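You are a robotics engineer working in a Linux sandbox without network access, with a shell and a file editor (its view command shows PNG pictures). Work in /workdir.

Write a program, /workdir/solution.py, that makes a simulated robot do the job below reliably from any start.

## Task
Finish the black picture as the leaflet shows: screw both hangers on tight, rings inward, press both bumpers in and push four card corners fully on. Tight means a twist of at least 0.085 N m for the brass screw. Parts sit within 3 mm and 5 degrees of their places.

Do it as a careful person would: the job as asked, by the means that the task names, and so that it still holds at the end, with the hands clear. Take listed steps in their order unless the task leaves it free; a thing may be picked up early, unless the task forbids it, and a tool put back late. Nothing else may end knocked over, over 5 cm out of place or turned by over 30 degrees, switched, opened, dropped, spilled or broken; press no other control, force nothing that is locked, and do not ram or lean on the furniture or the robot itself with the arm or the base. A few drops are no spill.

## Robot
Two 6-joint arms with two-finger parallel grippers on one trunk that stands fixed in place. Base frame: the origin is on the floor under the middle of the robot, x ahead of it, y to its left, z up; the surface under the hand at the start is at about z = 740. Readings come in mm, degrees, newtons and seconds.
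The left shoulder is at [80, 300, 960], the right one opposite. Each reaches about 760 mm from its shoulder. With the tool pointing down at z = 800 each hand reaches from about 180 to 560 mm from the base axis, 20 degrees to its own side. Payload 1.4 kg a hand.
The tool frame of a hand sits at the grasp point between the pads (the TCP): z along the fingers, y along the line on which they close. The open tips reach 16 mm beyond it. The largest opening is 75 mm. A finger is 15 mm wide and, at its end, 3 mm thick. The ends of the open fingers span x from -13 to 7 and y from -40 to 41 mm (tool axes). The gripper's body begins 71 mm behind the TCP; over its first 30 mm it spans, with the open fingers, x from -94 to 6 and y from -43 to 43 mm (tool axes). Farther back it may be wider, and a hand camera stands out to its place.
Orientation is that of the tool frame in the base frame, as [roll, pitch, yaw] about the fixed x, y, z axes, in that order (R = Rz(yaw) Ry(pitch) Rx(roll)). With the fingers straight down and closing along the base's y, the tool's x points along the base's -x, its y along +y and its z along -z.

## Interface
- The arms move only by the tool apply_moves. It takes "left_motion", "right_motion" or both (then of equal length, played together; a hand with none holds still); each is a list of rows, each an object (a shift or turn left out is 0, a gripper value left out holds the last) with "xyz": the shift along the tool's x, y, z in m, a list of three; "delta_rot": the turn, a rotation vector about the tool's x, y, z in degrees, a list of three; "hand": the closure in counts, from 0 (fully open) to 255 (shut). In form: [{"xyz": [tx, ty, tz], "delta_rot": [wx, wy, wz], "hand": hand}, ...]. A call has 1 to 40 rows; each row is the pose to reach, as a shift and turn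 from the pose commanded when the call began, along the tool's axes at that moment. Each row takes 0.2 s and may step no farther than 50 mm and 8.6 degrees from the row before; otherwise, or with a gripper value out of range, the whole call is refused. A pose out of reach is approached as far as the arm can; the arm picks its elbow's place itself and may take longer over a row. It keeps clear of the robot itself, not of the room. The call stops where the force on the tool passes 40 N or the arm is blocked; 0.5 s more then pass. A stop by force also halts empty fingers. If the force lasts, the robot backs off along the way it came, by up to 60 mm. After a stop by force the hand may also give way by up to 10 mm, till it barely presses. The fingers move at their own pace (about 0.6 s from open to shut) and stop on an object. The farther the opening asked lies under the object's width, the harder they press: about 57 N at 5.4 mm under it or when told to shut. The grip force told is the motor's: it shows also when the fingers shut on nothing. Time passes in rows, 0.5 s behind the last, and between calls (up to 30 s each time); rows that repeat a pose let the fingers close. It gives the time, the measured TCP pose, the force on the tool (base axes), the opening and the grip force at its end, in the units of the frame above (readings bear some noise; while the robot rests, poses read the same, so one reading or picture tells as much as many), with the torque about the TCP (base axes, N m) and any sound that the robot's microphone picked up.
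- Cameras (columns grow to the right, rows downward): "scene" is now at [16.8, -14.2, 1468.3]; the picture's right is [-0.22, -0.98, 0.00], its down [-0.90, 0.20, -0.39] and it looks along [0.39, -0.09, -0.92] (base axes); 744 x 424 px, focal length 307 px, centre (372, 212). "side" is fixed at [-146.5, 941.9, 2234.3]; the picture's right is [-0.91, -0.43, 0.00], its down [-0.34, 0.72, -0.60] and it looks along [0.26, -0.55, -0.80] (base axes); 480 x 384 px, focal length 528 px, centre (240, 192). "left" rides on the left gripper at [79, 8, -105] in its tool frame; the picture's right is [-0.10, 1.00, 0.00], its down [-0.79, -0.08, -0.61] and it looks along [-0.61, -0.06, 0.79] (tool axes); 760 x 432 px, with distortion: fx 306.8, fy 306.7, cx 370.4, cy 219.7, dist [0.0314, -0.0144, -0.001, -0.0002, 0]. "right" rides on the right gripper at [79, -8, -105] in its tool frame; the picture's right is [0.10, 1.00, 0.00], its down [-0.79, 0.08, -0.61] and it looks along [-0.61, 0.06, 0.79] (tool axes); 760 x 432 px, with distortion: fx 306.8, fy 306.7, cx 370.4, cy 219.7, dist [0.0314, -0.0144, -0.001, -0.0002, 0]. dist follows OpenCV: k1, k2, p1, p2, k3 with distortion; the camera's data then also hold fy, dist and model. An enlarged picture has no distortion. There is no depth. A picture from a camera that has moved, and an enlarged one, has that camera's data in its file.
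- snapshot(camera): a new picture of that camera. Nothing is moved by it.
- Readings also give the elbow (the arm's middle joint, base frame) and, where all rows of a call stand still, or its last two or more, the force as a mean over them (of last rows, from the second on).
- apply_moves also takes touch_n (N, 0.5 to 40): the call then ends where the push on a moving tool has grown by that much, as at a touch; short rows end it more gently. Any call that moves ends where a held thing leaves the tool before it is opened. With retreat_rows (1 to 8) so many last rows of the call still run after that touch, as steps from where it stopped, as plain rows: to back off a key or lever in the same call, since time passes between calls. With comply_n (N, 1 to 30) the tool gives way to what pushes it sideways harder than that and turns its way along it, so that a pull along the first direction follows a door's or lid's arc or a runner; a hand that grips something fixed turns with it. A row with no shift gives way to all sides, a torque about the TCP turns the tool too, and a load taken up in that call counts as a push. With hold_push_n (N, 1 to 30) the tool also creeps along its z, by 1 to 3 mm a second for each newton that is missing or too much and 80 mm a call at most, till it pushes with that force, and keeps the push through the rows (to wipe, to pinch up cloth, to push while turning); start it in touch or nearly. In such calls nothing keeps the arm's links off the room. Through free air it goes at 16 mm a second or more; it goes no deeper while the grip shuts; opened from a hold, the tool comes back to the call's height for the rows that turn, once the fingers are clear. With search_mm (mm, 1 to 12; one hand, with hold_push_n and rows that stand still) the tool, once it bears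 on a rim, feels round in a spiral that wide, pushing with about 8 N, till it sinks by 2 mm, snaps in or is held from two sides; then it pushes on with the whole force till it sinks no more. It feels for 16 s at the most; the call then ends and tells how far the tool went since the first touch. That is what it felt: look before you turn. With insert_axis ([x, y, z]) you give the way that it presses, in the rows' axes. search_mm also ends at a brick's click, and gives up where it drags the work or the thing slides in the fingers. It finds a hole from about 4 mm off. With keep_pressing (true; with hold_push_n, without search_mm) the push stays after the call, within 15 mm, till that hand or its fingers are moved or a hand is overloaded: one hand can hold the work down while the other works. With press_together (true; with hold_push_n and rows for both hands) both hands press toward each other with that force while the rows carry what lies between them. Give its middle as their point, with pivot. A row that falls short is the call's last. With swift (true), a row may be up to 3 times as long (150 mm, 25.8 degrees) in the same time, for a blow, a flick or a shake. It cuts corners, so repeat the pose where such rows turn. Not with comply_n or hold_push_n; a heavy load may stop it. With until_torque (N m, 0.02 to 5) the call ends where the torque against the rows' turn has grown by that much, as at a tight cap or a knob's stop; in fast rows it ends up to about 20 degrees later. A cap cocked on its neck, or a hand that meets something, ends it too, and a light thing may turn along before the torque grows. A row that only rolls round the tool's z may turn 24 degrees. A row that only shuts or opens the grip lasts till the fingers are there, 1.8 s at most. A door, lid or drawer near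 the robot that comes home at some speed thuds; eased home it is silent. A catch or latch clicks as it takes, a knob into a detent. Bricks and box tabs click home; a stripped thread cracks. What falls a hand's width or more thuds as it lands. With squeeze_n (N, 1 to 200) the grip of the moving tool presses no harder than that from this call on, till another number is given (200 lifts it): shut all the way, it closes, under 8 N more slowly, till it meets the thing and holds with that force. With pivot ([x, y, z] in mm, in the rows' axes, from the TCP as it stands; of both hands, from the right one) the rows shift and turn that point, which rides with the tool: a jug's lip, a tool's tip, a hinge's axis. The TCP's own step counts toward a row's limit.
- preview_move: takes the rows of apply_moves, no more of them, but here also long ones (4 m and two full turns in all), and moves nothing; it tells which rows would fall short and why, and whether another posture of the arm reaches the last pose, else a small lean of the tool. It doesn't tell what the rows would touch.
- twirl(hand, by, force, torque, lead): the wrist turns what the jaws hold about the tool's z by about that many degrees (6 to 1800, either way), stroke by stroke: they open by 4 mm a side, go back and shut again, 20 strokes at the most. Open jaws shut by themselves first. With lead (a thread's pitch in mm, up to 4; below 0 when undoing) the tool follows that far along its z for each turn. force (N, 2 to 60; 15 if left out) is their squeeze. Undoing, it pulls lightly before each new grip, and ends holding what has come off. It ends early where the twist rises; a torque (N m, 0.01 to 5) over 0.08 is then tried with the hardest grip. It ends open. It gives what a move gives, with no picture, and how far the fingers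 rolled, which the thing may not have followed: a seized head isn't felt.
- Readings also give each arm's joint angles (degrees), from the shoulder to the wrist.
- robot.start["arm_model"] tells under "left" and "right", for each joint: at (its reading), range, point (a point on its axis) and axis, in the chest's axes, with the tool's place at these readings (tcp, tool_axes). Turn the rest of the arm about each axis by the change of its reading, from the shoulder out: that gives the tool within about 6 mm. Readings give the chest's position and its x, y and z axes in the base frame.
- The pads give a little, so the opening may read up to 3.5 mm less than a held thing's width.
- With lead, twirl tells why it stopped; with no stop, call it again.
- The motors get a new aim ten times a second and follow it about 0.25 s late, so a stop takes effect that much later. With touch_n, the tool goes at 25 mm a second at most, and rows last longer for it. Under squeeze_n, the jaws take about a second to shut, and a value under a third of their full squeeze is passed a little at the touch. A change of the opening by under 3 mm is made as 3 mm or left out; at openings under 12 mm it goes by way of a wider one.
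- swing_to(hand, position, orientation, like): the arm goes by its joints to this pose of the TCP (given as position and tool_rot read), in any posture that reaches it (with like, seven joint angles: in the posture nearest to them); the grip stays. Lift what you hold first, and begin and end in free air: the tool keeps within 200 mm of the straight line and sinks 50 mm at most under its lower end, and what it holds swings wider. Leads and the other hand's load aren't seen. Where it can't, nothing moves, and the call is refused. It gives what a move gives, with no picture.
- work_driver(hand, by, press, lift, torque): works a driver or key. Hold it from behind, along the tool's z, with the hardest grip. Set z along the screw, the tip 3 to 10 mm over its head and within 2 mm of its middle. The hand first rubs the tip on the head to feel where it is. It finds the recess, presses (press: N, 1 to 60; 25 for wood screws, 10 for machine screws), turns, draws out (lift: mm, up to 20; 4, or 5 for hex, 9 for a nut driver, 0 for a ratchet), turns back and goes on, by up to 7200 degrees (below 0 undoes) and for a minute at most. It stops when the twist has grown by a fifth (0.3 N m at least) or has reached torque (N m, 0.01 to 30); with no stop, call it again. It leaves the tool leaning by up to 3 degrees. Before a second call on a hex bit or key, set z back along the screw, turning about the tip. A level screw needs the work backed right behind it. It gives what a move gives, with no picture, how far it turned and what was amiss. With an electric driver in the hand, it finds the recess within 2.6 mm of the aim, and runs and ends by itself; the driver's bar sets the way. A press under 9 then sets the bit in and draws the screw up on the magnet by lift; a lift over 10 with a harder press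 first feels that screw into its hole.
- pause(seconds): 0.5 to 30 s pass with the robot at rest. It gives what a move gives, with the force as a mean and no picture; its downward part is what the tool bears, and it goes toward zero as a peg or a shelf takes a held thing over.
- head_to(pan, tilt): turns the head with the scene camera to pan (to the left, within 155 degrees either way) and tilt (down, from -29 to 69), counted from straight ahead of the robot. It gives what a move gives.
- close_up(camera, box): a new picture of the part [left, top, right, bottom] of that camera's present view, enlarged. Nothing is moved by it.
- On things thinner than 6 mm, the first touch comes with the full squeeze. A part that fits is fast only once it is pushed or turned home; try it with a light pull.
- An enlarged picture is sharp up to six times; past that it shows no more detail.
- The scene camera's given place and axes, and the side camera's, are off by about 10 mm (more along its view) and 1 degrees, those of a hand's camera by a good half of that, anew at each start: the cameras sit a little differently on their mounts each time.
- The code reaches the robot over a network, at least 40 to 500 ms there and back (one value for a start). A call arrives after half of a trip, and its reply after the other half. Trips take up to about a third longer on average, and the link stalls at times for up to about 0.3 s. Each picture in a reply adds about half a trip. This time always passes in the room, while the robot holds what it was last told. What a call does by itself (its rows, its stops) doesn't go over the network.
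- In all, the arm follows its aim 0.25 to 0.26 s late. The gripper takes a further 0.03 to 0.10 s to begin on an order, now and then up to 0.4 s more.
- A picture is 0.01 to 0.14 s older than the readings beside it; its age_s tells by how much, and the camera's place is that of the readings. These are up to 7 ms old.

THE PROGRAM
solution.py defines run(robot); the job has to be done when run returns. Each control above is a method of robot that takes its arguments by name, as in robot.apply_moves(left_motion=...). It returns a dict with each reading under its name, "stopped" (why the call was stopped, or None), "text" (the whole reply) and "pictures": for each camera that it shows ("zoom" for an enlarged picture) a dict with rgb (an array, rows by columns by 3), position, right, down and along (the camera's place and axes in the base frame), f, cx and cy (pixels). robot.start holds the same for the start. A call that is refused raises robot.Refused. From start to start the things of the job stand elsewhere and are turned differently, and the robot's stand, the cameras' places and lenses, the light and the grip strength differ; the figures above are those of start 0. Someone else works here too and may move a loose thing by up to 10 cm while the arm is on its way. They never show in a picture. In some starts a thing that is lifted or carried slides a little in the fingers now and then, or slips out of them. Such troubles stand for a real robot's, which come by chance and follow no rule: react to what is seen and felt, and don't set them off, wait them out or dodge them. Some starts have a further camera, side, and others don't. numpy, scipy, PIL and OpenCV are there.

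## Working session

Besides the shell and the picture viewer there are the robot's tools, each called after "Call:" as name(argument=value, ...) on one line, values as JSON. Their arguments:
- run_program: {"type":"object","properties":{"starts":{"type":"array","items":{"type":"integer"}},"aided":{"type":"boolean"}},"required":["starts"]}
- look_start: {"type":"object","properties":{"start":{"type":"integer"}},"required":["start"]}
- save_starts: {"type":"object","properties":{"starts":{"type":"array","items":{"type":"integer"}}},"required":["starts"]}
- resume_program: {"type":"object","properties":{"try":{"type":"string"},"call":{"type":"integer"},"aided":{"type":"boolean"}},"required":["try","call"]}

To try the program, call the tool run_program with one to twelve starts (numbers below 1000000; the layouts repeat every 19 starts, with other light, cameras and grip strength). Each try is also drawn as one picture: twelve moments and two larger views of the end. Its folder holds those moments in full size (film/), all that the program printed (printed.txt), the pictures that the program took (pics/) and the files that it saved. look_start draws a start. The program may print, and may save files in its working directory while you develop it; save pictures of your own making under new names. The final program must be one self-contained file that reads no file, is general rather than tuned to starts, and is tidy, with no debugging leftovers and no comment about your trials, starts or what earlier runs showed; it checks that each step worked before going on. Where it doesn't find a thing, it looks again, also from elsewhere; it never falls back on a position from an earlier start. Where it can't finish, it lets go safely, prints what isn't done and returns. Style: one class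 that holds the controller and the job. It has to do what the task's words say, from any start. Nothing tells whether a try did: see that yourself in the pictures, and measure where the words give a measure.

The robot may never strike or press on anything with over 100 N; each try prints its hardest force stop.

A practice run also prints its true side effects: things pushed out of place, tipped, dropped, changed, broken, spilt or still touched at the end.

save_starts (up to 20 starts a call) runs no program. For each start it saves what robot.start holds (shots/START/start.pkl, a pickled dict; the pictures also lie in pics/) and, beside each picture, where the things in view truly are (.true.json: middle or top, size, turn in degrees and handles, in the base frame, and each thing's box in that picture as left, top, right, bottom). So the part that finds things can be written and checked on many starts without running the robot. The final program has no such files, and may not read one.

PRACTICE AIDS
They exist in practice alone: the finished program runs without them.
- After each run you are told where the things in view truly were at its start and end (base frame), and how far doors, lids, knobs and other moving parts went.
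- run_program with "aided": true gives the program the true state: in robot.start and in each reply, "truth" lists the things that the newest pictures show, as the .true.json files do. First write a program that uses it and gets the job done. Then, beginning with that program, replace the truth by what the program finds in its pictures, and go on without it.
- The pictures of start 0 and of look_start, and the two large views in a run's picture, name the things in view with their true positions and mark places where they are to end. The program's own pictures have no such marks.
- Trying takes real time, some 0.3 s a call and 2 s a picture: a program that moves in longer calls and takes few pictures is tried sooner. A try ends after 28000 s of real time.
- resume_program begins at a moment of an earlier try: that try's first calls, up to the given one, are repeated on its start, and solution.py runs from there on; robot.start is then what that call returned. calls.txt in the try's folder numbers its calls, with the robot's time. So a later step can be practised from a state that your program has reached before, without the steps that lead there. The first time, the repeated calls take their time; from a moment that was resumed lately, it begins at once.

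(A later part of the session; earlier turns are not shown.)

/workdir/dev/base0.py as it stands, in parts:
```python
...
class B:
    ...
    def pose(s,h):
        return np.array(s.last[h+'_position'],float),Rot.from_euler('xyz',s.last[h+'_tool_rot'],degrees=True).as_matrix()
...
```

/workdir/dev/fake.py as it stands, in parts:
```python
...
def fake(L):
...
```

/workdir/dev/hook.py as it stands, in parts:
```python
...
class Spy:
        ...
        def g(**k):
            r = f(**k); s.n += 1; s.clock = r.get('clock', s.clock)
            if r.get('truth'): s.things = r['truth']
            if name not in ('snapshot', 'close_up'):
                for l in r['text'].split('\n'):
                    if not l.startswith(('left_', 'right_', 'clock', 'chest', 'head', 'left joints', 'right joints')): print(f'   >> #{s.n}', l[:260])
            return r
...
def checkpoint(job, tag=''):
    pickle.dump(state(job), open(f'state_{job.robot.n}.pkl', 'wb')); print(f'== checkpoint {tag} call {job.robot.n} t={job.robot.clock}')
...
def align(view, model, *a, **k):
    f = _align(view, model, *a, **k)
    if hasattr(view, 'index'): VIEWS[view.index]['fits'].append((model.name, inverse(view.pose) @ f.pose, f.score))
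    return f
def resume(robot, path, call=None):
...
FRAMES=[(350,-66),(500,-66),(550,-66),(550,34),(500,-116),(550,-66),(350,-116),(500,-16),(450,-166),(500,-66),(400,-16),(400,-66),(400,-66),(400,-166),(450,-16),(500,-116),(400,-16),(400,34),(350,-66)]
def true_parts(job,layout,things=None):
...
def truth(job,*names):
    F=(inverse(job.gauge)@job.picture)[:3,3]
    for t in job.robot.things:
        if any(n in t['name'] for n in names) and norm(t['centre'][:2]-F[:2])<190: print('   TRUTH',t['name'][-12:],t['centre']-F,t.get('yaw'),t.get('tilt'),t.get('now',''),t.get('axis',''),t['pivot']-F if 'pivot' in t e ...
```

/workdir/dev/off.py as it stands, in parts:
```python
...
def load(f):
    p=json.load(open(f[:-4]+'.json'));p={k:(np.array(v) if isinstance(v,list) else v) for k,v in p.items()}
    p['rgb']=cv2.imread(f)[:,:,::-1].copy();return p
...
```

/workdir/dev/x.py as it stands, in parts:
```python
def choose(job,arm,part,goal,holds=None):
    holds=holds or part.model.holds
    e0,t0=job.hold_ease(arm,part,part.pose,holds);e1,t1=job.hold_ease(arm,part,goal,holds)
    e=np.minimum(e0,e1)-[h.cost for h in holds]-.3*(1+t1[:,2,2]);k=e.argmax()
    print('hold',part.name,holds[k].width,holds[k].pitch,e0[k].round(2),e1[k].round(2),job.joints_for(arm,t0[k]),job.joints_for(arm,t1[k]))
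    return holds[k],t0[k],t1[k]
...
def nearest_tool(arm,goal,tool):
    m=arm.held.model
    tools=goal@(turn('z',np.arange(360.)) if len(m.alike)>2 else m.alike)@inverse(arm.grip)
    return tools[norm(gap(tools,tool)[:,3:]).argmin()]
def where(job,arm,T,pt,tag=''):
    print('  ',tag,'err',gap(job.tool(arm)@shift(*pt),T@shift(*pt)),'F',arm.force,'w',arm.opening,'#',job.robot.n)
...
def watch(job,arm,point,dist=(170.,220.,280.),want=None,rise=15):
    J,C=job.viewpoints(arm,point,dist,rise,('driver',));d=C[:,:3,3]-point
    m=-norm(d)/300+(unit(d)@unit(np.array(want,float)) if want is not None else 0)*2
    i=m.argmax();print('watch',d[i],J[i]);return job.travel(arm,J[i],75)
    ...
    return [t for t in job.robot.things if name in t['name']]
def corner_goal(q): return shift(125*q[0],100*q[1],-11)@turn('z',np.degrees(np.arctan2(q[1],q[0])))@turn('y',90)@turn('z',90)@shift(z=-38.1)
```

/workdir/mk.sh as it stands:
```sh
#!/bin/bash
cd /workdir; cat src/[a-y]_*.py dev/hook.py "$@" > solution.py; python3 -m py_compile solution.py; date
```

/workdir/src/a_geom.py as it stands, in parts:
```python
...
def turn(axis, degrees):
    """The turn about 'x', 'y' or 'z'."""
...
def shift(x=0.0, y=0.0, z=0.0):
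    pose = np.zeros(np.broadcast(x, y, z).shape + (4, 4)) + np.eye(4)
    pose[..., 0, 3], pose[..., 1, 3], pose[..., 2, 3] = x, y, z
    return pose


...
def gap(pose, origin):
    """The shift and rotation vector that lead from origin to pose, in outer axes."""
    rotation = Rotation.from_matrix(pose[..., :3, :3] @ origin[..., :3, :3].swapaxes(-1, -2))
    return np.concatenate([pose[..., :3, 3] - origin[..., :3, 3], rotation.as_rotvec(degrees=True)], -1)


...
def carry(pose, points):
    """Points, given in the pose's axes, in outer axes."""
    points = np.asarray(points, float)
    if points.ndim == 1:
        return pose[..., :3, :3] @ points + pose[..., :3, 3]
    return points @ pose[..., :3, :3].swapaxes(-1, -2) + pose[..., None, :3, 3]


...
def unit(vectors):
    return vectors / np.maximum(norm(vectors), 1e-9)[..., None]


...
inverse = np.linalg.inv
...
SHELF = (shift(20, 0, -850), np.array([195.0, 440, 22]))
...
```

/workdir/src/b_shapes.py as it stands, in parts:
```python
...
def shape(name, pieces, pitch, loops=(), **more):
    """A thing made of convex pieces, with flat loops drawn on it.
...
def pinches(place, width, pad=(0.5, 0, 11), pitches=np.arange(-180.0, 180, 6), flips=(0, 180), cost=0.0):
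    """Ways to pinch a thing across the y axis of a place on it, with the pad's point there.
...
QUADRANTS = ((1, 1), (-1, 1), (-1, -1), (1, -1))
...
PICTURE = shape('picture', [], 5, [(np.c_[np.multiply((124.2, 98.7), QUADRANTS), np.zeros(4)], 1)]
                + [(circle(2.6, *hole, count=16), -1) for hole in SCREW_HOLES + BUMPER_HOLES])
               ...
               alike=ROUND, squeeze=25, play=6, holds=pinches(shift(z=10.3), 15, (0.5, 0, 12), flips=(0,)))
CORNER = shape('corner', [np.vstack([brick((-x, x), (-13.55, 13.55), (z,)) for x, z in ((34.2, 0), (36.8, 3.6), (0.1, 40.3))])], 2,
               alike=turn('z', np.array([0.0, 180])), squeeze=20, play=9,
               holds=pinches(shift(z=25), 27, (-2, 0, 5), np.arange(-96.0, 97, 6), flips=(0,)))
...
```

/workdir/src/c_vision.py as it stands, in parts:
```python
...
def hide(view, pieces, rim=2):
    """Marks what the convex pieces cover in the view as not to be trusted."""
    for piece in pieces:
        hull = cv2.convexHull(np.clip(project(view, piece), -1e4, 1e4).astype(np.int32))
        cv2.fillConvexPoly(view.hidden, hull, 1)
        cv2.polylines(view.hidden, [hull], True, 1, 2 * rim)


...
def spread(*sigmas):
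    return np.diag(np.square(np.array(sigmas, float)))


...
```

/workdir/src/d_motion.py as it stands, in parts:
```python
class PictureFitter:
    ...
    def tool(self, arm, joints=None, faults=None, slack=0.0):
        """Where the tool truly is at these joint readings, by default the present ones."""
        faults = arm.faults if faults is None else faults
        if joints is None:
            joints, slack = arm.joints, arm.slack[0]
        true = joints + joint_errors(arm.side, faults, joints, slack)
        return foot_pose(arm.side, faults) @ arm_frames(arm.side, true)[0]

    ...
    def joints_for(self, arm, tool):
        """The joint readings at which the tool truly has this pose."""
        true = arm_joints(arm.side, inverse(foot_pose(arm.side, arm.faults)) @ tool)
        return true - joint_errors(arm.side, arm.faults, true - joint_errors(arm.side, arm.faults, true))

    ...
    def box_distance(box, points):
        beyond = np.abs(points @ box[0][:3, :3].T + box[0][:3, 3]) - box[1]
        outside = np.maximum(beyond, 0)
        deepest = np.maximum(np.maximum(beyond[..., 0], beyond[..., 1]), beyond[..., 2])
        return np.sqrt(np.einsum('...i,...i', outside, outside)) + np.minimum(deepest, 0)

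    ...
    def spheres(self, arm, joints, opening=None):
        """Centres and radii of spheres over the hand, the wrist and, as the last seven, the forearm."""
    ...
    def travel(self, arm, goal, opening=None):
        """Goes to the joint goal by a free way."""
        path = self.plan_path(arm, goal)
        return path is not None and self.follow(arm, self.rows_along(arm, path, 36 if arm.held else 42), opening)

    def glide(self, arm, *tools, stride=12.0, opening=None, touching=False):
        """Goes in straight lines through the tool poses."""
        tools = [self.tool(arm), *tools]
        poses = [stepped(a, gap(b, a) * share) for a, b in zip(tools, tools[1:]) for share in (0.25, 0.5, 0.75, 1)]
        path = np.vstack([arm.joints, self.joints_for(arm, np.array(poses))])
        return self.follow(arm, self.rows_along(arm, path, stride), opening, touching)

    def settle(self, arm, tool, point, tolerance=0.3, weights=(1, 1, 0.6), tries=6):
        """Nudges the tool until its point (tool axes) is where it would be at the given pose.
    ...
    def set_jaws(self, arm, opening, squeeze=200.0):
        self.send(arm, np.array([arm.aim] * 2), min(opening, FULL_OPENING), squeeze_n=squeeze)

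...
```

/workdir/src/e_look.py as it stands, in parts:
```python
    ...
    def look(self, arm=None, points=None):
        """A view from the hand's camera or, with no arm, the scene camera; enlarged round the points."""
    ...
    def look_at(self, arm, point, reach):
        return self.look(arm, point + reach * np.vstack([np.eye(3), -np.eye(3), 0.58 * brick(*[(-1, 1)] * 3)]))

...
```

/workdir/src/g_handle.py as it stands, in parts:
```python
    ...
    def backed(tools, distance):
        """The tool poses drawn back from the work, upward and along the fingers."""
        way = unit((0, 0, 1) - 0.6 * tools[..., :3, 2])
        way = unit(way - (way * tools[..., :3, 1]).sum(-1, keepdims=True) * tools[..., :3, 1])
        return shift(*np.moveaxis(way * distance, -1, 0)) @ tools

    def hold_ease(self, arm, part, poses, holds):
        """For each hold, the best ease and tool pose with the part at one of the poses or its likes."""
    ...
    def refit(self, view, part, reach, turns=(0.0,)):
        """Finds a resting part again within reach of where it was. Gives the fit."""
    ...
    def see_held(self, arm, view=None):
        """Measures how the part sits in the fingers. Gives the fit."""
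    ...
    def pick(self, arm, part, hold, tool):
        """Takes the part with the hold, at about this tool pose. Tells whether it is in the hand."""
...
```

```bash
cd /workdir && python3 - <<'E'
import pickle
s=pickle.load(open('shots/0/start.pkl','rb'))
m=s['arm_model']
for k,v in m['left'].items() if isinstance(m['left'],dict) else enumerate(m['left']): print(k,v)
E
grep -h "faults" runs/01[0-3]*/out.txt runs/009*/out.txt | cut -c1-120; cat runs/002_start0/printed.txt | cut -c1-260 | head -60
```

```text
at [-0.2, 4.44, 0.0, 89.8, 84.55, 90.21, -0.18]
range [[-148.0, 173.0], [-88.0, 118.0], [0.0, 0.0], [2.0, 175.0], [-88.0, 88.0], [2.0, 178.0], [-118.0, 118.0]]
point [[60.0, 300.0, -40.9], [80.0, 300.0, 0.0], [80.0, 300.0, 0.0], [100.4, 300.1, 263.2], [349.2, 301.0, 305.0], [390.3, 301.2, 231.8], [351.5, 301.2, 195.7]]
axis [[0.0, 0.0, -1.0], [-0.0035, 1.0, 0.0], [0.0, 0.0, 0.0], [-0.0035, 1.0, 0.0], [-0.0035, 1.0, 0.0], [0.9998, 0.0035, 0.0213], [-0.0212, -0.0038, 0.9998]]
slides [False, False, False, False, False, False, False]
tcp [310.3, 301.6, 63.8]
tool_axes [[-0.9998, -0.0004, -0.0213], [-0.0004, 1.0, 0.0037], [0.0212, 0.0038, -0.9998]]
left faults [ 0.95 -0.3  -0.45  1.06 -3.35 -3.1   0.04  0.11  0.56  0.66 -0.17 16.88  4.1  -1.11  0.33 -0.04  0.04  3.76
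right faults [-0.16 -1.28  0.68 -0.84  0.62 -1.34  0.06  0.05  0.37  0.55 -0.1  14.4  -0.36  0.81 -0.24  0.09 -0.01  1.2
left faults [-0.9   0.7  -0.96  5.39 -0.07 -0.51  0.04  0.07  0.67  0.33 -0.07 17.46 -0.23 -6.84 -0.18 -1.06 -0.04 -1.47
right faults [ -0.96  -1.13   0.75  -1.     1.53   2.3    0.04   0.02   0.57   0.35  -0.07 -11.24  -4.41  -1.4   -0.47  
left faults [ 1.59 -0.08 -0.16  0.8  -3.73 -3.49  0.03  0.06  0.61  0.44 -0.09 11.11  0.56  0.37  0.72 -0.18  0.06  4.3 
right faults [ 0.48  0.13  0.03 -0.4   0.86 -1.92  0.04  0.02  0.56  0.37 -0.05 12.21 -5.05 -3.54 -0.23 -1.21  0.02  1.2
{'stopped': None, 'text': 'clock: 0.0\nleft_position: [310.1, 301.6, 1023.9]\nleft_tool_rot: [179.8, 1.2, -180.0]\nleft_contact_force: [0.4, 0.3, 0.3]\nleft_wrist_torque: [-0.02, 0.01, 0.0]\nleft_grip_width: 75.0\nleft_grasp_force: 0.1\nleft_joint angles: [-0.
3.03 times; it has an f, cx and cy of its own
{'position': array([  16.8,  -14.2, 1468.3]), 'right': array([-0.2207, -0.9753,  0.    ]), 'down': array([-0.8961,  0.2028, -0.3948]), 'along': array([ 0.3851, -0.0871, -0.9188]), 'f': 929.0, 'cx': 476.5, 'cy': 642.1, 'age_s': 0.022, 'rgb': (424, 744, 3)}
6.52 times; it has an f, cx and cy of its own
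{'position': array([  16.8,  -14.2, 1468.3]), 'right': array([-0.2207, -0.9753,  0.    ]), 'down': array([-0.8961,  0.2028, -0.3948]), 'along': array([ 0.3851, -0.0871, -0.9188]), 'f': 2001.0, 'cx': 890.6, 'cy': 1252.4, 'age_s': 0.027, 'rgb': (424, 744, 3)}
6.52 times; it has an f, cx and cy of its own
{'position': array([  16.8,  -14.2, 1468.3]), 'right': array([-0.2207, -0.9753,  0.    ]), 'down': array([-0.8961,  0.2028, -0.3948]), 'along': array([ 0.3851, -0.0871, -0.9188]), 'f': 2001.0, 'cx': 303.5, 'cy': 1252.4, 'age_s': 0.045, 'rgb': (424, 744, 3)}
7.07 times; it has an f, cx and cy of its own
{'position': array([  16.8,  -14.2, 1468.3]), 'right': array([-0.2207, -0.9753,  0.    ]), 'down': array([-0.8961,  0.2028, -0.3948]), 'along': array([ 0.3851, -0.0871, -0.9188]), 'f': 2167.7, 'cx': 810.1, 'cy': 932.8, 'age_s': 0.05, 'rgb': (424, 744, 3)}
7.07 times; it has an f, cx and cy of its own
{'position': array([  16.8,  -14.2, 1468.3]), 'right': array([-0.2207, -0.9753,  0.    ]), 'down': array([-0.8961,  0.2028, -0.3948]), 'along': array([ 0.3851, -0.0871, -0.9188]), 'f': 2167.7, 'cx': 297.8, 'cy': 932.8, 'age_s': 0.045, 'rgb': (424, 744, 3)}
3.39 times; it has an f, cx and cy of its own
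{'position': array([  16.8,  -14.2, 1468.3]), 'right': array([-0.2207, -0.9753,  0.    ]), 'down': array([-0.8961,  0.2028, -0.3948]), 'along': array([ 0.3851, -0.0871, -0.9188]), 'f': 1040.5, 'cx': 387.3, 'cy': 261.2, 'age_s': 0.05, 'rgb': (424, 744, 3)}
3.39 times; it has an f, cx and cy of its own
{'position': array([  16.8,  -14.2, 1468.3]), 'right': array([-0.2207, -0.9753,  0.    ]), 'down': array([-0.8961,  0.2028, -0.3948]), 'along': array([ 0.3851, -0.0871, -0.9188]), 'f': 1040.5, 'cx': -36.7, 'cy': 312.1, 'age_s': 0.042, 'rgb': (424, 744, 3)}
3.85 times; it has an f, cx and cy of its own
{'position': array([  16.8,  -14.2, 1468.3]), 'right': array([-0.2207, -0.9753,  0.    ]), 'down': array([-0.8961,  0.2028, -0.3948]), 'along': array([ 0.3851, -0.0871, -0.9188]), 'f': 1182.4, 'cx': 871.2, 'cy': 104.1, 'age_s': 0.027, 'rgb': (424, 744, 3)}
6.06 times; it has an f, cx and cy of its own
{'position': array([  16.8,  -14.2, 1468.3]), 'right': array([-0.2207, -0.9753,  0.    ]), 'down': array([-0.8961,  0.2028, -0.3948]), 'along': array([ 0.3851, -0.0871, -0.9188]), 'f': 1858.1, 'cx': -463.9, 'cy': 799.5, 'age_s': 0.023, 'rgb': (424, 744, 3)}
```

View /workdir/start0/pics/000_side.png

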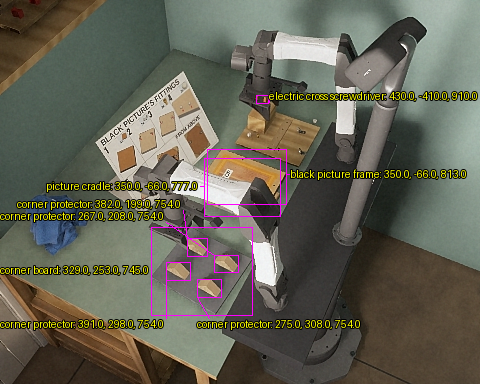

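```bash
cd /workdir && cat > dev/t21.py <<'E'
exec(open('/workdir/dev/fake.py').read());exec(open('/workdir/dev/x.py').read())
def V4(s): return pinches(shift(z=3.55)@turn('y',45*s)@shift(0,2,23)@turn('y',-90)@turn('x',-90),52,(0,0,4),np.arange(-60.,61,5))
H=V4(1)+V4(-1);P=np.array([h.pitch for h in H]);K=np.array([i%2+2*(i>=len(H)//2) for i in range(len(H))])
def rng(e):
    s=''
    for k in range(4):
        p=P[(e>.3)&(K==k)]
        if len(p): s+=f' {k}:{p.min():.0f}..{p.max():.0f}({e[K==k].max():.1f})'
    return s
for L in (0,1,2,3,4,6,8,13,17):
    job=fake(L);print(L,FRAMES[L])
    C=[p for p in job.parts if p.model is CORNER]
    for q in QUADRANTS:
        for s in (10,20):
            print('  ',q,s,*[arm.name[0]+rng(job.hold_ease(arm,C[0],[job.picture@shift(a*q[0],b*q[1])@corner_goal(q) for a,b in((s,2),(2,s))],H)[0]) for arm in job.arms])
E
python3 dev/t21.py
```

```text
0 (350, -66)
   (1, 1) 10 r l 2:-10..-10(0.4)
   (1, 1) 20 r 0:-35..-15(1.1) 2:-35..-20(1.2) l 0:25..45(0.5) 1:20..60(1.2) 2:-35..-15(1.2)
   (-1, 1) 10 r 2:-10..5(0.9) l
   (-1, 1) 20 r 2:-35..10(1.1) l 3:20..60(1.1)
   (-1, -1) 10 r 0:5..5(0.5) l 0:-10..-10(0.4)
   (-1, -1) 20 r 0:0..60(1.0) 1:20..60(1.1) l 0:-35..-15(1.1)
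   (1, -1) 10 r 0:-10..0(0.8) 2:-5..5(0.9) l
   (1, -1) 20 r 0:-35..0(1.3) 2:-20..40(1.1) 3:20..50(1.2) l
1 (500, -66)
   (1, 1) 10 r l
   (1, 1) 20 r l
   (-1, 1) 10 r 2:-10..0(0.5) l
   (-1, 1) 20 r 1:20..60(1.1) 2:-35..-5(1.2) l 1:20..60(1.2) 3:20..60(1.2)
   (-1, -1) 10 r 0:-5..5(0.9) l
   (-1, -1) 20 r 0:-15..60(1.2) 1:20..60(1.2) 3:20..60(1.2) l 0:-35..-35(0.9) 3:20..60(1.1)
   (1, -1) 10 r l
   (1, -1) 20 r 0:-35..-35(0.9) l
2 (550, -66)
   (1, 1) 10 r l
   (1, 1) 20 r l
   (-1, 1) 10 r l
   (-1, 1) 20 r 1:20..60(1.3) 2:-35..-15(1.1) l 1:20..60(1.3) 2:25..45(0.5) 3:20..50(1.2)
   (-1, -1) 10 r 0:-5..5(0.9) l
   (-1, -1) 20 r 0:-20..60(1.2) 1:20..60(1.2) 3:20..60(1.3) l 3:30..60(1.2)
   (1, -1) 10 r l
   (1, -1) 20 r l
3 (550, 34)
   (1, 1) 10 r l
   (1, 1) 20 r l
   (-1, 1) 10 r l 2:-5..5(0.9)
   (-1, 1) 20 r 1:20..60(1.2) 2:-35..-35(0.7) l 1:20..60(1.3) 2:-10..50(1.1) 3:20..50(1.2)
   (-1, -1) 10 r l
   (-1, -1) 20 r 0:10..55(1.0) 1:20..60(1.2) 3:20..60(1.3) l 0:-35..-20(1.1) 3:20..60(1.3)
   (1, -1) 10 r l
   (1, -1) 20 r l
4 (500, -116)
   (1, 1) 10 r l
   (1, 1) 20 r l
   (-1, 1) 10 r 2:-10..5(0.9) l
   (-1, 1) 20 r 1:20..60(1.2) 2:-35..5(1.2) l 1:20..60(1.1) 3:20..50(1.2)
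   (-1, -1) 10 r 0:-5..5(0.9) l
   (-1, -1) 20 r 0:-25..60(1.2) 1:20..55(1.1) 3:20..60(1.2) l 3:40..60(0.9)
   (1, -1) 10 r l
   (1, -1) 20 r 0:-35..-30(1.1) l
6 (350, -116)
   (1, 1) 10 r 0:-10..-5(0.5) 2:-10..-10(0.4) l
   (1, 1) 20 r 0:-35..-5(1.2) 2:-35..-10(1.2) l 1:20..50(1.2) 2:-35..-20(1.1)
   (-1, 1) 10 r 2:-10..5(0.9) l
   (-1, 1) 20 r 2:-35..20(1.1) l 3:20..50(1.1)
   (-1, -1) 10 r 0:-5..5(0.9) l
   (-1, -1) 20 r 0:-15..60(1.1) 1:20..50(1.0) l 0:-35..-25(1.1)
   (1, -1) 10 r 0:-10..5(0.8) 2:-5..5(0.9) l
   (1, -1) 20 r 0:-35..5(1.3) 2:-30..40(1.2) 3:20..50(1.1) l
8 (450, -166)
   (1, 1) 10 r l
   (1, 1) 20 r 0:-35..-35(0.8) 2:-35..-25(1.1) l 1:50..55(0.9)
   (-1, 1) 10 r 2:-10..5(0.9) l
   (-1, 1) 20 r 2:-35..20(1.3) l 3:20..50(1.2)
   (-1, -1) 10 r 0:-5..5(0.9) l
   (-1, -1) 20 r 0:-35..60(1.3) 1:20..40(1.1) l
   (1, -1) 10 r 2:-10..5(0.9) l
   (1, -1) 20 r 0:-35..-15(1.2) 2:-30..35(1.1) 3:20..40(0.9) l
13 (400, -166)
   (1, 1) 10 r 0:-10..-10(0.3) l
   (1, 1) 20 r 0:-35..-10(1.1) 2:-35..-15(1.2) l 1:30..55(1.1)
   (-1, 1) 10 r 2:-10..5(0.9) l 0:5..5(0.4)
   (-1, 1) 20 r 2:-35..25(1.3) l 0:0..5(0.4) 3:20..50(1.3)
   (-1, -1) 10 r 0:-5..5(0.9) l
   (-1, -1) 20 r 0:-30..60(1.3) 1:20..40(1.0) l
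   (1, -1) 10 r 0:-10..-5(0.6) 2:-10..5(0.9) l
   (1, -1) 20 r 0:-35..-5(1.2) 2:-35..40(1.2) 3:20..50(1.1) l
17 (400, 34)
   (1, 1) 10 r l 0:-5..5(0.9) 2:-10..-10(0.4)
   (1, 1) 20 r l 0:-15..45(1.1) 1:20..55(1.2) 2:-35..-15(1.2)
   (-1, 1) 10 r 0:0..5(0.5) 2:-10..-10(0.4) l
   (-1, 1) 20 r 0:0..5(0.4) 2:-35..-10(1.2) l 2:5..45(1.1) 3:20..50(1.2)
   (-1, -1) 10 r l 0:-10..5(0.8)
   (-1, -1) 20 r 0:45..55(0.4) 1:20..60(1.2) l 0:-35..5(1.2)
   (1, -1) 10 r 2:5..5(0.4) l
   (1, -1) 20 r 0:-35..-20(1.1) 2:0..40(1.0) 3:20..50(1.2) l 0:-35..-35(0.9) 2:-35..-35(0.4)
```

```bash
cd /workdir && cat > dev/t22.py <<'E'
exec(open('/workdir/dev/fake.py').read());exec(open('/workdir/dev/x.py').read())
H=pinches(shift(z=22), 27, (0, 0, 8), np.arange(-180.0, 180, 3), flips=(0,));P=np.array([h.pitch for h in H])
def rng(e):
    k=np.flatnonzero(e>.2)
    return ' '.join(f'{P[g[0]]:.0f}..{P[g[-1]]:.0f}({e[g].max():.1f})' for g in np.split(k,np.flatnonzero(np.diff(k)>1)+1)) if len(k) else '-'
for L in (0,6,11,13,17,8,14,1,4,7,2,3):
    job=fake(L);print(L,FRAMES[L])
    C=[p for p in job.parts if p.model is CORNER];job.parts=[]
    for q in QUADRANTS:
        print('  ',q,*[arm.name[0]+' '+rng(np.minimum(*[job.hold_ease(arm,C[0],job.picture@corner_goal(q)@shift(z=z),H)[0] for z in (0,42)])) for arm in job.arms])
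E
python3 dev/t22.py
```

```text
0 (350, -66)
   (1, 1) r - l -48..-48(0.2)
   (-1, 1) r - l -
   (-1, -1) r - l -
   (1, -1) r - l -
6 (350, -116)
   (1, 1) r - l -51..-42(0.5)
   (-1, 1) r - l -
   (-1, -1) r - l -
   (1, -1) r - l -
11 (400, -66)
   (1, 1) r - l -63..-51(0.7)
   (-1, 1) r - l -
   (-1, -1) r - l -
   (1, -1) r - l -
13 (400, -166)
   (1, 1) r - l -72..-42(0.9) 39..45(0.5)
   (-1, 1) r - l -
   (-1, -1) r - l -
   (1, -1) r - l -
17 (400, 34)
   (1, 1) r - l -
   (-1, 1) r - l -
   (-1, -1) r - l -
   (1, -1) r - l -
8 (450, -166)
   (1, 1) r - l -75..-54(0.9) 39..69(0.8)
   (-1, 1) r - l -
   (-1, -1) r - l -
   (1, -1) r - l -
14 (450, -16)
   (1, 1) r - l -75..-57(0.8)
   (-1, 1) r - l -
   (-1, -1) r - l -
   (1, -1) r - l -
1 (500, -66)
   (1, 1) r - l -75..-63(0.9) 51..69(0.8)
   (-1, 1) r - l -
   (-1, -1) r - l -
   (1, -1) r - l -
4 (500, -116)
   (1, 1) r - l -75..-66(0.9) 45..69(0.8)
   (-1, 1) r - l -
   (-1, -1) r - l -
   (1, -1) r - l -
7 (500, -16)
   (1, 1) r - l -75..-60(0.8) 54..66(0.7)
   (-1, 1) r - l -
   (-1, -1) r - l -
   (1, -1) r - l -
2 (550, -66)
   (1, 1) r - l 51..66(0.8)
   (-1, 1) r - l -
   (-1, -1) r - l -
   (1, -1) r - l -
3 (550, 34)
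   (1, 1) r - l 60..66(0.8)
   (-1, 1) r - l -
   (-1, -1) r - l -
   (1, -1) r - l -
```

```bash
cd /workdir && cat >> dev/x.py <<'E'
def why(job,arm,tool,opening):
    J=job.joints_for(arm,tool);c,r=job.spheres(arm,J[None],opening);c=c[0]
    d={n:job.box_distance(b,c)-r for n,b in [('shelf',SHELF),*job.boxes.items()]}
    return str(J.round().astype(int))+' '+' '.join(f'{n}:{v.min():.0f}#{v.argmin()}' for n,v in d.items() if v.min()<5)
E
cat > dev/t23.py <<'E'
exec(open('/workdir/dev/fake.py').read());exec(open('/workdir/dev/x.py').read())
H=pinches(shift(z=22), 27, (0, 0, 8), np.r_[-120:-30:10,40:121:10], flips=(0,))
for L in (1,2,3):
    job=fake(L);print(L,FRAMES[L]);job.parts=[];arm=job.arms[0]
    for h in H:
        for a in CORNER.alike:
            T=job.picture@corner_goal((1,-1))@a@inverse(h.grip)
            if T[0,2]>-.2: print('  ',h.pitch,why(job,arm,T,40),'|',why(job,arm,shift(30,-30)@T,40))
E
python3 dev/t23.py
```

```text
1 (500, -66)
   -120 [  8  68 111 -91   7 -90] picture:-29#51 cradle along:-9#51 cradle across:-26#51 | [  4  70 104 -85  11 -90] picture:-29#51 cradle across:-35#51
   -110 [  4  69 107 -87  21 -90] picture:-29#51 cradle across:-20#51 | [  0  71  99 -81  25 -90] picture:-29#51 cradle across:-35#51
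   -100 [  1  70 101 -83  34 -90] picture:-29#51 cradle across:-17#51 | [ -3  73  92 -76  38 -90] picture:-8#51 cradle across:-22#51 block:1#47
   -90 [ -1  72  93 -77  46 -90] picture:-13#51 cradle across:-19#51 | [ -5  76  83 -70  50 -90] cradle across:3#51 block:-26#47 driver:4#47
   -80 [ -3  76  84 -71  58 -90] cradle across:-2#51 block:-11#47 | [ -6  80  71 -63  61 -90] block:-37#47 driver:-8#47
   -70 [ -3  80  72 -63  68 -90] block:-17#47 | [ -6  87  55 -54  71 -90] block:-43#47 driver:-14#47
   -60 [ -4  86  56 -54  79 -90] block:-20#52 | [ -6  99  28 -39  81 -90] block:-44#52 driver:-16#52
   -50 [ -3  98  30 -40  88 -90] block:-16#52 | [ -6 102  13 154  89  90] picture:1#21 parts board:1#54 rack:-5#54 block:-30#53 driver:-11#52
   -40 [ -2 102  13 154  83  90] picture:-5#29 cradle across:-1#32 parts board:1#54 rack:-6#54 block:0#53 | [ -5 101  13 155  80  90] picture:5#23 rack:-1#54 block:-22#53 driver:-2#52
   40 [ -3 104  13 153  82 -90] table:-4#54 picture:-12#5 cradle across:-11#11 parts board:-15#54 rack:-22#54 block:-16#52 | [ -6 103  13 153  79 -90] table:3#54 picture:-2#0 cradle across:-0#8 parts board:-8#54 rack:-15#54 block:-35#53 driver:-17#52
   50 [ -3  76  82 -70  88  90] block:-13#47 | [ -6 104  13 153  89 -90] table:-4#54 picture:2#2 parts board:-15#54 rack:-21#54 block:-34#52 driver:-12#52
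   60 [ -1  73  92 -76  76  90] block:4#47 | [ -5  77  81 -69  80  90] block:-30#47 driver:-1#47
   70 [  1  71 100 -82  64  90] cradle across:1#17 | [ -3  73  90 -75  68  90] block:-8#47
   80 [  4  69 106 -87  51  90] picture:-1#43 cradle across:-15#43 | [  0  71  98 -80  55  90] 
   90 [  8  68 111 -90  37  90] picture:-22#43 cradle across:-34#44 | [  3  70 103 -84  42  90] cradle across:-6#43
   100 [ 12  68 113 -92  23  90] picture:-32#43 cradle across:-34#44 | [  7  69 106 -87  28  90] picture:-14#43 cradle across:-22#44
   110 [ 16  67 113 -92   9  90] picture:-37#45 cradle across:-39#45 | [ 11  69 107 -88  14  90] picture:-32#43 cradle across:-21#45
   120 [ 21  68 111 -91  -6  90] picture:-49#46 cradle along:-7#43 cradle across:-41#44 | [ 16  69 106 -87  -1  90] picture:-32#43 cradle across:-39#45
2 (550, -66)
   -120 [  7  71  97 -80   8 -90] picture:-29#51 cradle along:-9#51 cradle across:-26#51 | [  3  74  88 -74  12 -90] picture:-29#51 cradle across:-35#51
   -110 [  4  73  92 -77  21 -90] picture:-29#51 cradle across:-20#51 | [  0  76  82 -70  25 -90] picture:-29#51 cradle across:-35#51
   -100 [  1  75  85 -72  34 -90] picture:-29#51 cradle across:-17#51 | [ -2  79  73 -64  37 -90] picture:-8#51 cradle across:-22#51 block:2#47
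   -90 [ -1  79  75 -66  46 -90] picture:-13#51 cradle across:-19#51 | [ -4  84  61 -57  49 -90] cradle across:3#51 block:-19#47
   -80 [ -2  84  62 -58  57 -90] cradle across:-2#51 block:-4#47 | [ -5  93  42 -46  60 -90] block:-33#47 driver:-4#47
   -70 [ -3  92  43 -47  68 -90] block:-12#47 | [ -6 106  13 -31  71 -90] block:-41#47 driver:-12#47
   -60 [ -3 106  13 -30  78 -90] picture:4#24 block:-15#47 | [ -6 105  13 -30  81 -90] block:-35#52 driver:-12#47
   -50 [ -3 105  13 -30  88 -90] picture:-4#24 block:-11#47 | [ -5 101  13 155  90  90] rack:2#54 block:-9#52 driver:-4#52
   -40 [ -2 101  13 155  83  90] picture:2#29 rack:1#54 | [ -4 101  13 156  81  90] block:-2#52 driver:4#52
   40 [ -3 103  13 154  82 -90] picture:-8#6 cradle across:-6#12 parts board:-5#54 rack:-12#54 block:-7#52 | [ -6 102  13 154  79 -90] picture:0#0 parts board:0#54 rack:-7#54 block:-19#52 driver:-8#52
   50 [ -3  85  60 -56  88  90] block:-7#47 | [ -5 103  13 154  90 -90] picture:-2#2 cradle across:2#8 parts board:-5#54 rack:-12#54 block:-22#52 driver:-4#52
   60 [ -1  79  74 -64  76  90]  | [ -4  85  59 -55  79  90] block:-24#47 driver:5#47
   70 [  1  76  84 -71  64  90] cradle across:1#17 | [ -3  80  72 -63  68  90] block:-6#47
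   80 [  3  73  91 -76  52  90] picture:-1#43 cradle across:-15#43 | [  0  77  81 -69  55  90] 
   90 [  7  72  96 -79  38  90] picture:-22#43 cradle across:-34#44 | [  3  74  87 -73  42  90] cradle across:-6#43
   100 [ 11  71  99 -82  24  90] picture:-32#43 cradle across:-34#44 | [  6  73  91 -76  29  90] picture:-14#43 cradle across:-22#44
   110 [ 15  71 100 -82  10  90] picture:-37#45 cradle across:-39#45 | [ 10  73  93 -77  15  90] picture:-32#43 cradle across:-21#45
   120 [ 19  71  98 -81  -4  90] picture:-49#46 cradle along:-7#43 cradle across:-41#44 | [ 14  73  91 -76   1  90] picture:-32#43 cradle across:-39#45
3 (550, 34)
   -120 [ 19  74  89 -75  -4 -90] picture:-29#51 cradle along:-9#51 cradle across:-26#51 | [ 15  76  82 -70   0 -90] picture:-29#51 cradle across:-35#51
   -110 [ 16  75  86 -73   9 -90] picture:-29#51 cradle across:-20#51 | [ 12  78  78 -68  13 -90] picture:-29#51 cradle across:-35#51
   -100 [ 13  77  81 -69  22 -90] picture:-29#51 cradle across:-17#51 | [  9  80  71 -63  26 -90] picture:-8#51 cradle across:-22#51 block:3#47
   -90 [ 10  80  72 -64  35 -90] picture:-13#51 cradle across:-19#51 | [  6  85  60 -56  39 -90] cradle across:3#51 block:-26#47 driver:4#47
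   -80 [  8  85  60 -56  47 -90] cradle across:-2#51 block:-10#47 | [  5  92  42 -47  50 -90] block:-40#47 driver:-11#47
   -70 [  7  93  40 -45  58 -90] block:-20#47 | [  4 106  13 -31  61 -90] block:-43#47 driver:-22#47
   -60 [  6 105  13 -30  69 -90] picture:3#24 block:-25#47 driver:4#47 | [  3 105  13 -30  72 -90] block:-35#47 driver:-27#47
   -50 [  6 105  13 -30  79 -90] picture:-4#21 block:-25#47 driver:2#52 | [  3 104  13 -29  82 -90] block:-29#52 driver:-27#47
   -40 [  7 104  13 -29  88 -90] picture:-10#18 block:-21#52 driver:5#52 | [  4 101  13 156  89  90] block:-7#52 driver:-20#52
   40 [  7  96  35 -43  88  90] block:-21#47 | [  4 102  13 154  89 -90] parts board:-0#54 rack:-4#54 block:-19#52 driver:-20#52
   50 [  8  86  57 -55  77  90] block:-14#47 | [  5  94  38 -44  80  90] block:-44#47 driver:-15#47
   60 [ 10  81  70 -63  65  90]  | [  6  86  58 -55  69  90] block:-30#47 driver:-2#47
   70 [ 12  77  79 -68  53  90] cradle across:1#17 | [  8  81  69 -62  57  90] block:-6#47
   80 [ 15  75  86 -72  40  90] picture:-1#43 cradle across:-15#43 | [ 11  78  77 -67  44  90] 
   90 [ 19  74  89 -75  26  90] picture:-22#43 cradle across:-34#44 | [ 14  76  82 -70  31  90] cradle across:-6#43 block:5#51
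   100 [ 23  74  90 -75  12  90] picture:-32#43 cradle across:-34#44 | [ 18  76  84 -71  17  90] picture:-14#43 cradle across:-22#44
   110 [ 26  74  88 -74  -1  90] picture:-37#45 cradle across:-39#45 | [ 22  76  83 -71   3  90] picture:-32#43 cradle across:-21#45
   120 [ 30  75  84 -71 -15  90] picture:-49#46 cradle along:-7#43 cradle across:-41#44 | [ 25  77  79 -68 -10  90] picture:-32#43 cradle across:-39#45
```

```bash
cd /workdir && cat >> dev/x.py <<'E'
def V4(s): return pinches(shift(z=3.55)@turn('y',45*s)@shift(0,2,23)@turn('y',-90)@turn('x',-90),52,(0,0,4),np.arange(-60.,61,5))
FLAT=shift(z=13.55)@turn('x',90)@shift(z=-17)
def tipped(a): return shift(y=-13.55)@turn('x',-a)@shift(y=13.55)
E
cat > dev/e19.py <<'E'
def experiment(robot):
    job=resume(robot,'013_start0/state_33.pkl');right,arm=job.arms;P=true_parts(job,0)
    part=P['corner 0'];H=pinches(shift(z=32),27,(0,0,11),np.arange(-30.,31,6),flips=(0,))
    R=[job.picture@shift(x,y)@turn('z',a)@FLAT for x in (0,50) for y in (0,) for a in range(0,360,20)]
    e0,t0=job.hold_ease(arm,part,part.pose,H)
    E=[job.hold_ease(arm,part,shift(z=1)@r@tipped(28),H) for r in R]
    e=np.array([np.minimum(e0,x[0]) for x in E]);i,k=np.unravel_index(e.argmax(),e.shape);print(e.max(1),H[k].pitch)
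    T=E[i][1][k];print(job.joints_for(arm,T));assert e.max()>.3
    assert job.pick(arm,part,H[k],t0[k])
    T=nearest_tool(arm,shift(z=1)@R[i]@tipped(28),T)
    assert job.travel(arm,job.joints_for(arm,shift(z=25)@T))
    A=carry(R[i],(0,0,17))
    job.glide(arm,T);where(job,arm,T,(0,0,40));job.look_at(None,A,70);truth(job,'protector')
    job.set_jaws(arm,40);arm.held=None;job.look_at(None,A,70);truth(job,'protector');job.look(arm)
    back=-unit(T[:3,2]*(1,1,0))
    job.glide(arm,shift(*back*35+(0,0,3))@T,stride=30);job.look_at(None,A,70);truth(job,'protector');job.look(arm)
    part.pose=R[i];print((inverse(job.picture)@R[i]@shift(z=3.5))[:3,3])
    job.glide(arm,shift(*back*35+(0,0,70))@T,stride=30);f=job.refit(job.look_at(arm,A,70),part,25,np.arange(-20,21,5.));print(gap(f.pose,part.pose),f.score);part.pose=f.pose
    checkpoint(job)
    arm,left=right,arm;H=V4(1)+V4(-1);G=shift(10,-10)@corner_goal((1,-1))
    hold,t0,t1=choose(job,arm,part,job.picture@G,H)
    assert job.pick(arm,part,hold,t0)
    t1=nearest_tool(arm,job.picture@G@shift(z=35),t1)
    assert job.travel(arm,job.joints_for(arm,shift(z=40)@t1))
    job.T=t1;truth(job,'protector','frame');checkpoint(job)
E
./mk.sh dev/x.py dev/e19.py
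```

```text
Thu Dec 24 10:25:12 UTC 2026
```

Call:
resume_program(try="013_start0", call=33, aided=true)

```text
start 0: the program ran to its end; ended at 120 s after 42 calls; force stops 0; side effects: hang corner1 is still touched; picture: runs/024_start0/film.png
truly, at the start (base frame, mm): corner protector middle [275.0, 308.0, 754.0], turned 175.0 degrees; corner protector middle [267.0, 208.0, 754.0], turned 175.0 degrees; corner protector middle [382.0, 199.0, 754.0], turned 175.0 degrees; corner protector middle [391.0, 298.0, 754.0], turned 175.0 degrees; strap hanger middle [227.0, -336.0, 762.0], turned 23.0 degrees; strap hanger middle [274.0, -434.0, 762.0], turned 14.0 degrees; brass screw middle [311.0, -306.0, 759.0], turned 37.0 degrees; wall bumper middle [441.0, -325.0, 759.0], turned -62.0 degrees; brass screw middle [408.0, -333.0, 759.0], turned 83.0 degrees; wall bumper middle [249.0, -518.0, 748.0], turned -101.0 degrees; electric cross screwdriver middle [430.0, -410.0, 910.0], turned -90.0 degrees; way bar (green end pushed in: it drives in; red: o middle [425.0, -410.0, 859.0], slid to 5.0 (shut -5.0, open 5.0); black picture frame middle [350.0, -66.0, 813.0], turned -90.0 degrees; corner board middle [329.0, 253.0, 745.0], turned -95.0 degrees; electric cross screwdriver shaft middle [430.0, -411.0, 806.0], turned to -0.0 degrees (shut 0.0, open 360.0); picture cradle middle [350.0, -66.0, 777.0], turned -90.0 degrees
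truly, at the end (base frame, mm): corner protector middle [275.0, 308.0, 754.0], turned 175.0 degrees; corner protector middle [482.0, -175.0, 854.0], turned 90.0 degrees; corner protector middle [382.0, 199.0, 754.0], turned 175.0 degrees; corner protector middle [391.0, 298.0, 754.0], turned 175.0 degrees; strap hanger middle [227.0, -336.0, 762.0], turned 23.0 degrees; wall bumper middle [441.0, -325.0, 759.0], turned -62.0 degrees; brass screw middle [408.0, -333.0, 759.0], turned 83.0 degrees; hanger leaflet middle [669.0, -67.0, 873.0], turned -100.0 degrees; black picture frame middle [350.0, -66.0, 813.0], turned -90.0 degrees; picture cradle middle [350.0, -66.0, 777.0], turned -90.0 degrees; way bar (green end pushed in: it drives in; red: o middle [425.0, -410.0, 859.0], slid to 5.0 (shut -5.0, open 5.0); electric cross screwdriver middle [430.0, -410.0, 910.0], turned -90.0 degrees; electric cross screwdriver shaft middle [430.0, -411.0, 806.0], turned to -0.0 degrees (shut 0.0, open 360.0); tool block middle [430.0, -411.0, 786.0], turned -90.0 degrees; hanger board middle [345.0, -381.0, 748.0], turned -90.0 degrees; corner board middle [329.0, 253.0, 745.0], turned -95.0 degrees
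truly, parts that move: way bar (green end pushed in: it drives in; red: o slides from -5 (shut) to 5 (open) mm: 5 at the start, 5 to 5 on the way, 5 at the end; electric cross screwdriver shaft turns from 0 (shut) to 360 (open) degrees: -0 at the start, -0 to -0 on the way, -0 at the end
```

```bash
cd /workdir; cat runs/024_start0/out.txt; python3 show.py '024*' 4 0.55 3:15 && echo ok
```

```text
[-9.94 -9.94 -9.95 -9.94 -9.94 -9.94 -2.08  0.59  1.06  1.08  1.1   1.07  1.    0.12  0.76  0.12 -3.33 -9.94 -9.94 -9.94 -9.95 -9.94 -9.94 -9.94 -4.67 -0.16  1.05  1.07  1.1   1.1   1.1   1.08 -0.18 -2.08 -3.33 -9.94] 0.0
[-38.33  25.66 138.11 -47.69 -27.72  74.98]
   refit [ 2.19  0.68 -0.    0.08  0.38  0.26] [2.17 0.68 0.05 0.05 0.21 0.26] [0.68 0.18 2.03 0.43 0.47 0.51] 0.96 1.0
   refit [ 1.34 -0.26 -0.47 -0.01 -0.08 -0.04] [-0.35  0.05  2.68  0.   -0.01 -0.02] [0.5  0.15 1.08 0.34 0.37 0.37] 0.93 1.0
   refit [ 1.62 -0.53 -3.04 -0.12 -0.17  0.08] [ 0.37 -0.24 -0.67 -0.03 -0.05  0.04] [0.47 0.15 0.9  0.3  0.31 0.31] 0.93 1.0
   settled 0.37 5
   width 25.3 16.5 [0.35 0.   0.67 0.07 1.42 0.09]
   held [-0.16 -0.18  0.62 -0.52  3.   -0.04] [-0.08 -0.15  0.47 -0.55  2.99 -0.07] 0.66 0.8 25.3
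    err [-1.68  2.14 -1.39  0.03  0.04 -0.19] F [-1.6  0.9  3.1] w 25.3 # 51
   TRUTH er protector [  6. -19.  14.] -117.0 28   
   TRUTH er protector [  5. -16.  14.] -114.0 16   
   TRUTH er protector [  3. -12.  13.] -113.0 0   
[  4.62 -12.69  13.55]
[-0.58  0.29 -2.4   0.14  0.1   2.  ] 0.8451070552945544
== checkpoint  call 60 t=90.6
hold corner 0 52 -15.0 -0.1 0.17 [ 40.18  27.55 101.33  58.96  12.56 115.67] [ 19.7   42.38  83.12  41.06  -5.95 -21.27]
   refit [-4.24  0.36  1.02 -0.28  0.05  0.52] [-4.29  0.37  0.9  -0.17  0.03  0.51] [0.87 0.26 1.66 0.46 0.52 0.53] 0.73 1.0
   refit [-0.83  1.08 -0.58 -0.21  0.03 -0.03] [ 0.3   0.6   0.81 -0.11 -0.09 -0.04] [0.54 0.18 0.74 0.36 0.42 0.38] 0.8 1.0
   refit [-1.46  0.59 -1.25 -0.25  0.02  0.03] [-0.32  0.26 -0.11 -0.08 -0.    0.01] [0.49 0.16 0.57 0.31 0.37 0.31] 0.82 1.0
   settled 0.37 4
   width 50.5 16.7 [-1.1   0.    2.29 -0.38 -1.17  0.43]
   held [ 0.76  0.36  2.16  0.3  -2.14  1.  ] [ 0.36  0.44  2.76  0.31 -1.77  1.07] 0.95 0.73 50.5
   TRUTH er protector [ 132. -109.   30.] 90.0 2   
   TRUTH icture frame [  0.   0. -11.] -90.0 0   
== checkpoint  call 75 t=120.2
wall 90.21951127052307 cpu 2.028702195 views 14
ok
```

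View /tmp/m.png

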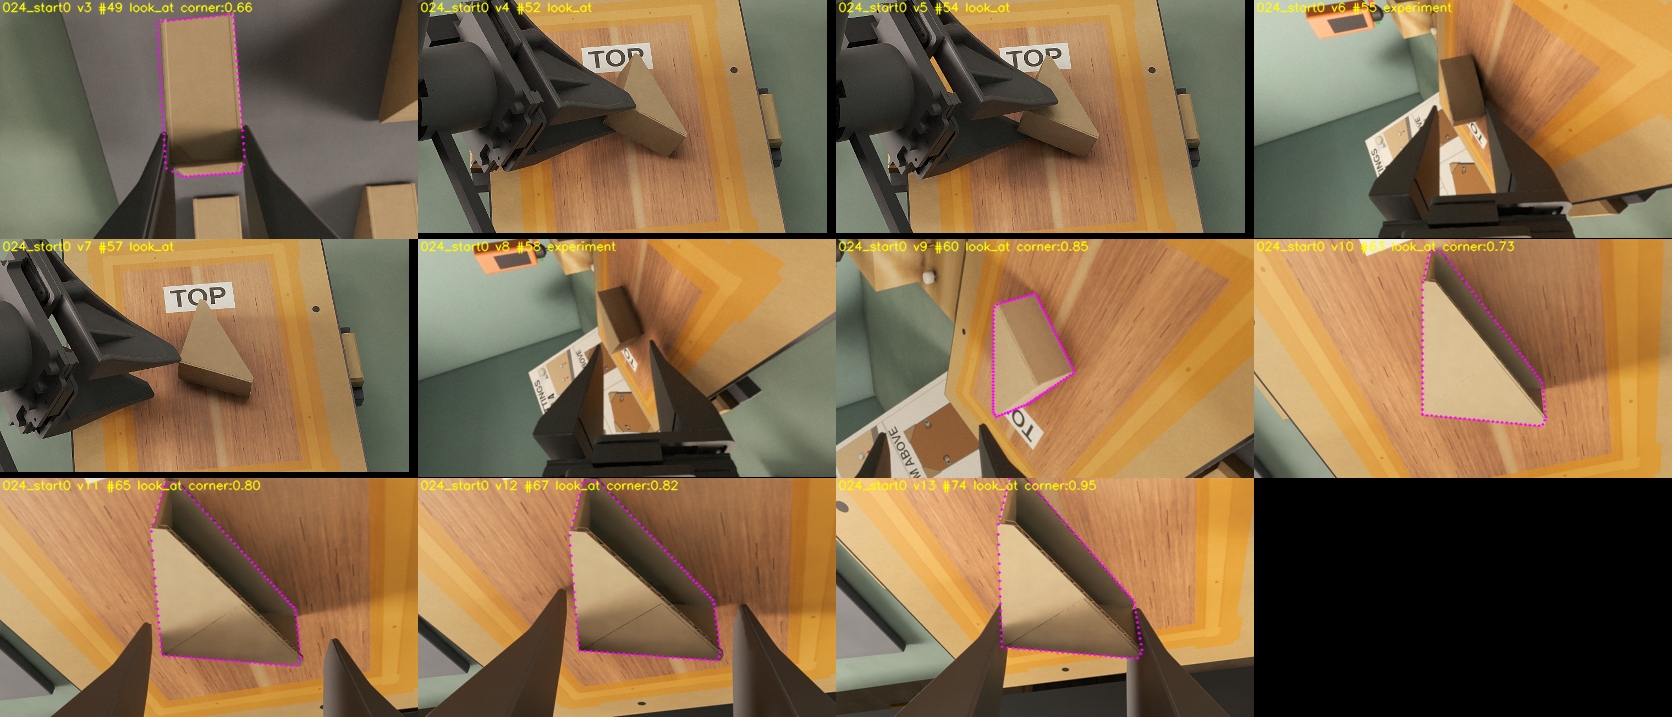

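```bash
cd /workdir && python3 - <<'E'
s=open('src/b_shapes.py').read()
old=s[s.index("CORNER = shape('corner'"):s.index("               alike=turn('z', np.array([0.0, 180])), squeeze=20")]
new="""CORNER_FACE = np.array([(x, 13.55, z) for x, z in ((-34.2, 0), (-36.8, 3.6), (0, 40.3), (36.8, 3.6), (34.2, 0))])
CORNER_FACES = [CORNER_FACE, CORNER_FACE * (-1, -1, 1)]
CORNER = shape('corner', [np.vstack(CORNER_FACES)], 2, [(face, 0) for face in CORNER_FACES],
"""
open('src/b_shapes.py','w').write(s.replace(old,new))
s=open('dev/x.py').read().replace('shift(z=-38.1)','shift(z=-37.2)');open('dev/x.py','w').write(s)
E
cat > dev/e20.py <<'E'
def experiment(robot):
    job=resume(robot,'024_start0/state_75.pkl');arm,left=job.arms;part=arm.held
    job.set_jaws(arm,0,30)
    g=arm.grip;f=job.see_held(arm);print(gap(arm.grip,g),f.score,(job.tool(arm)@arm.grip)[:3,1]*57.3)
    G=corner_goal((1,-1));print(G[:3,1])
    v=job.look(arm);hide(v,[carry(job.tool(arm)@arm.grip,CORNER.points)]);f=align(v,PICTURE,job.picture,spread(1.5,1.5,1.5,.4,.4,.4),(6,3,2));print(gap(f.pose@G,job.picture@G),f.score,f.seen)
    W=job.picture@G;A=carry(W,(0,0,37))
    watch(job,left,A,(240.,280.),want=(.5,1,0),rise=22)
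    def at(d,h,t): return W@shift(0,11.5+h,37.2-d)@turn('x',-t)@shift(y=-11.5)
    T=lambda *a: nearest_tool(arm,at(*a),job.T)
    pt=arm.grip[:3,3]
    job.glide(arm,T(-5,15,6),T(-5,3,6));print(job.settle(arm,T(-3,2.5,6),pt,.6,(1,1,1),8));job.look_at(left,A,30);job.look(arm);truth(job,'protector','frame')
    for a in ((4,2.5,6),(5,-1.5,6),(11,-1,2),(23,0,0)):
        job.glide(arm,T(*a),stride=3,touching=True);where(job,arm,T(*a),pt,a);job.look_at(left,A,30);truth(job,'protector','frame')
    job.set_jaws(arm,60);arm.held=None;part.pose=at(23,0,0);truth(job,'protector','frame')
    job.glide(arm,job.backed(job.tool(arm),45));job.look_at(left,A,30);job.look(arm);truth(job,'protector','frame')
    checkpoint(job)
E
./mk.sh dev/x.py dev/e20.py
```

```text
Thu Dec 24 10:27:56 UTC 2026
```

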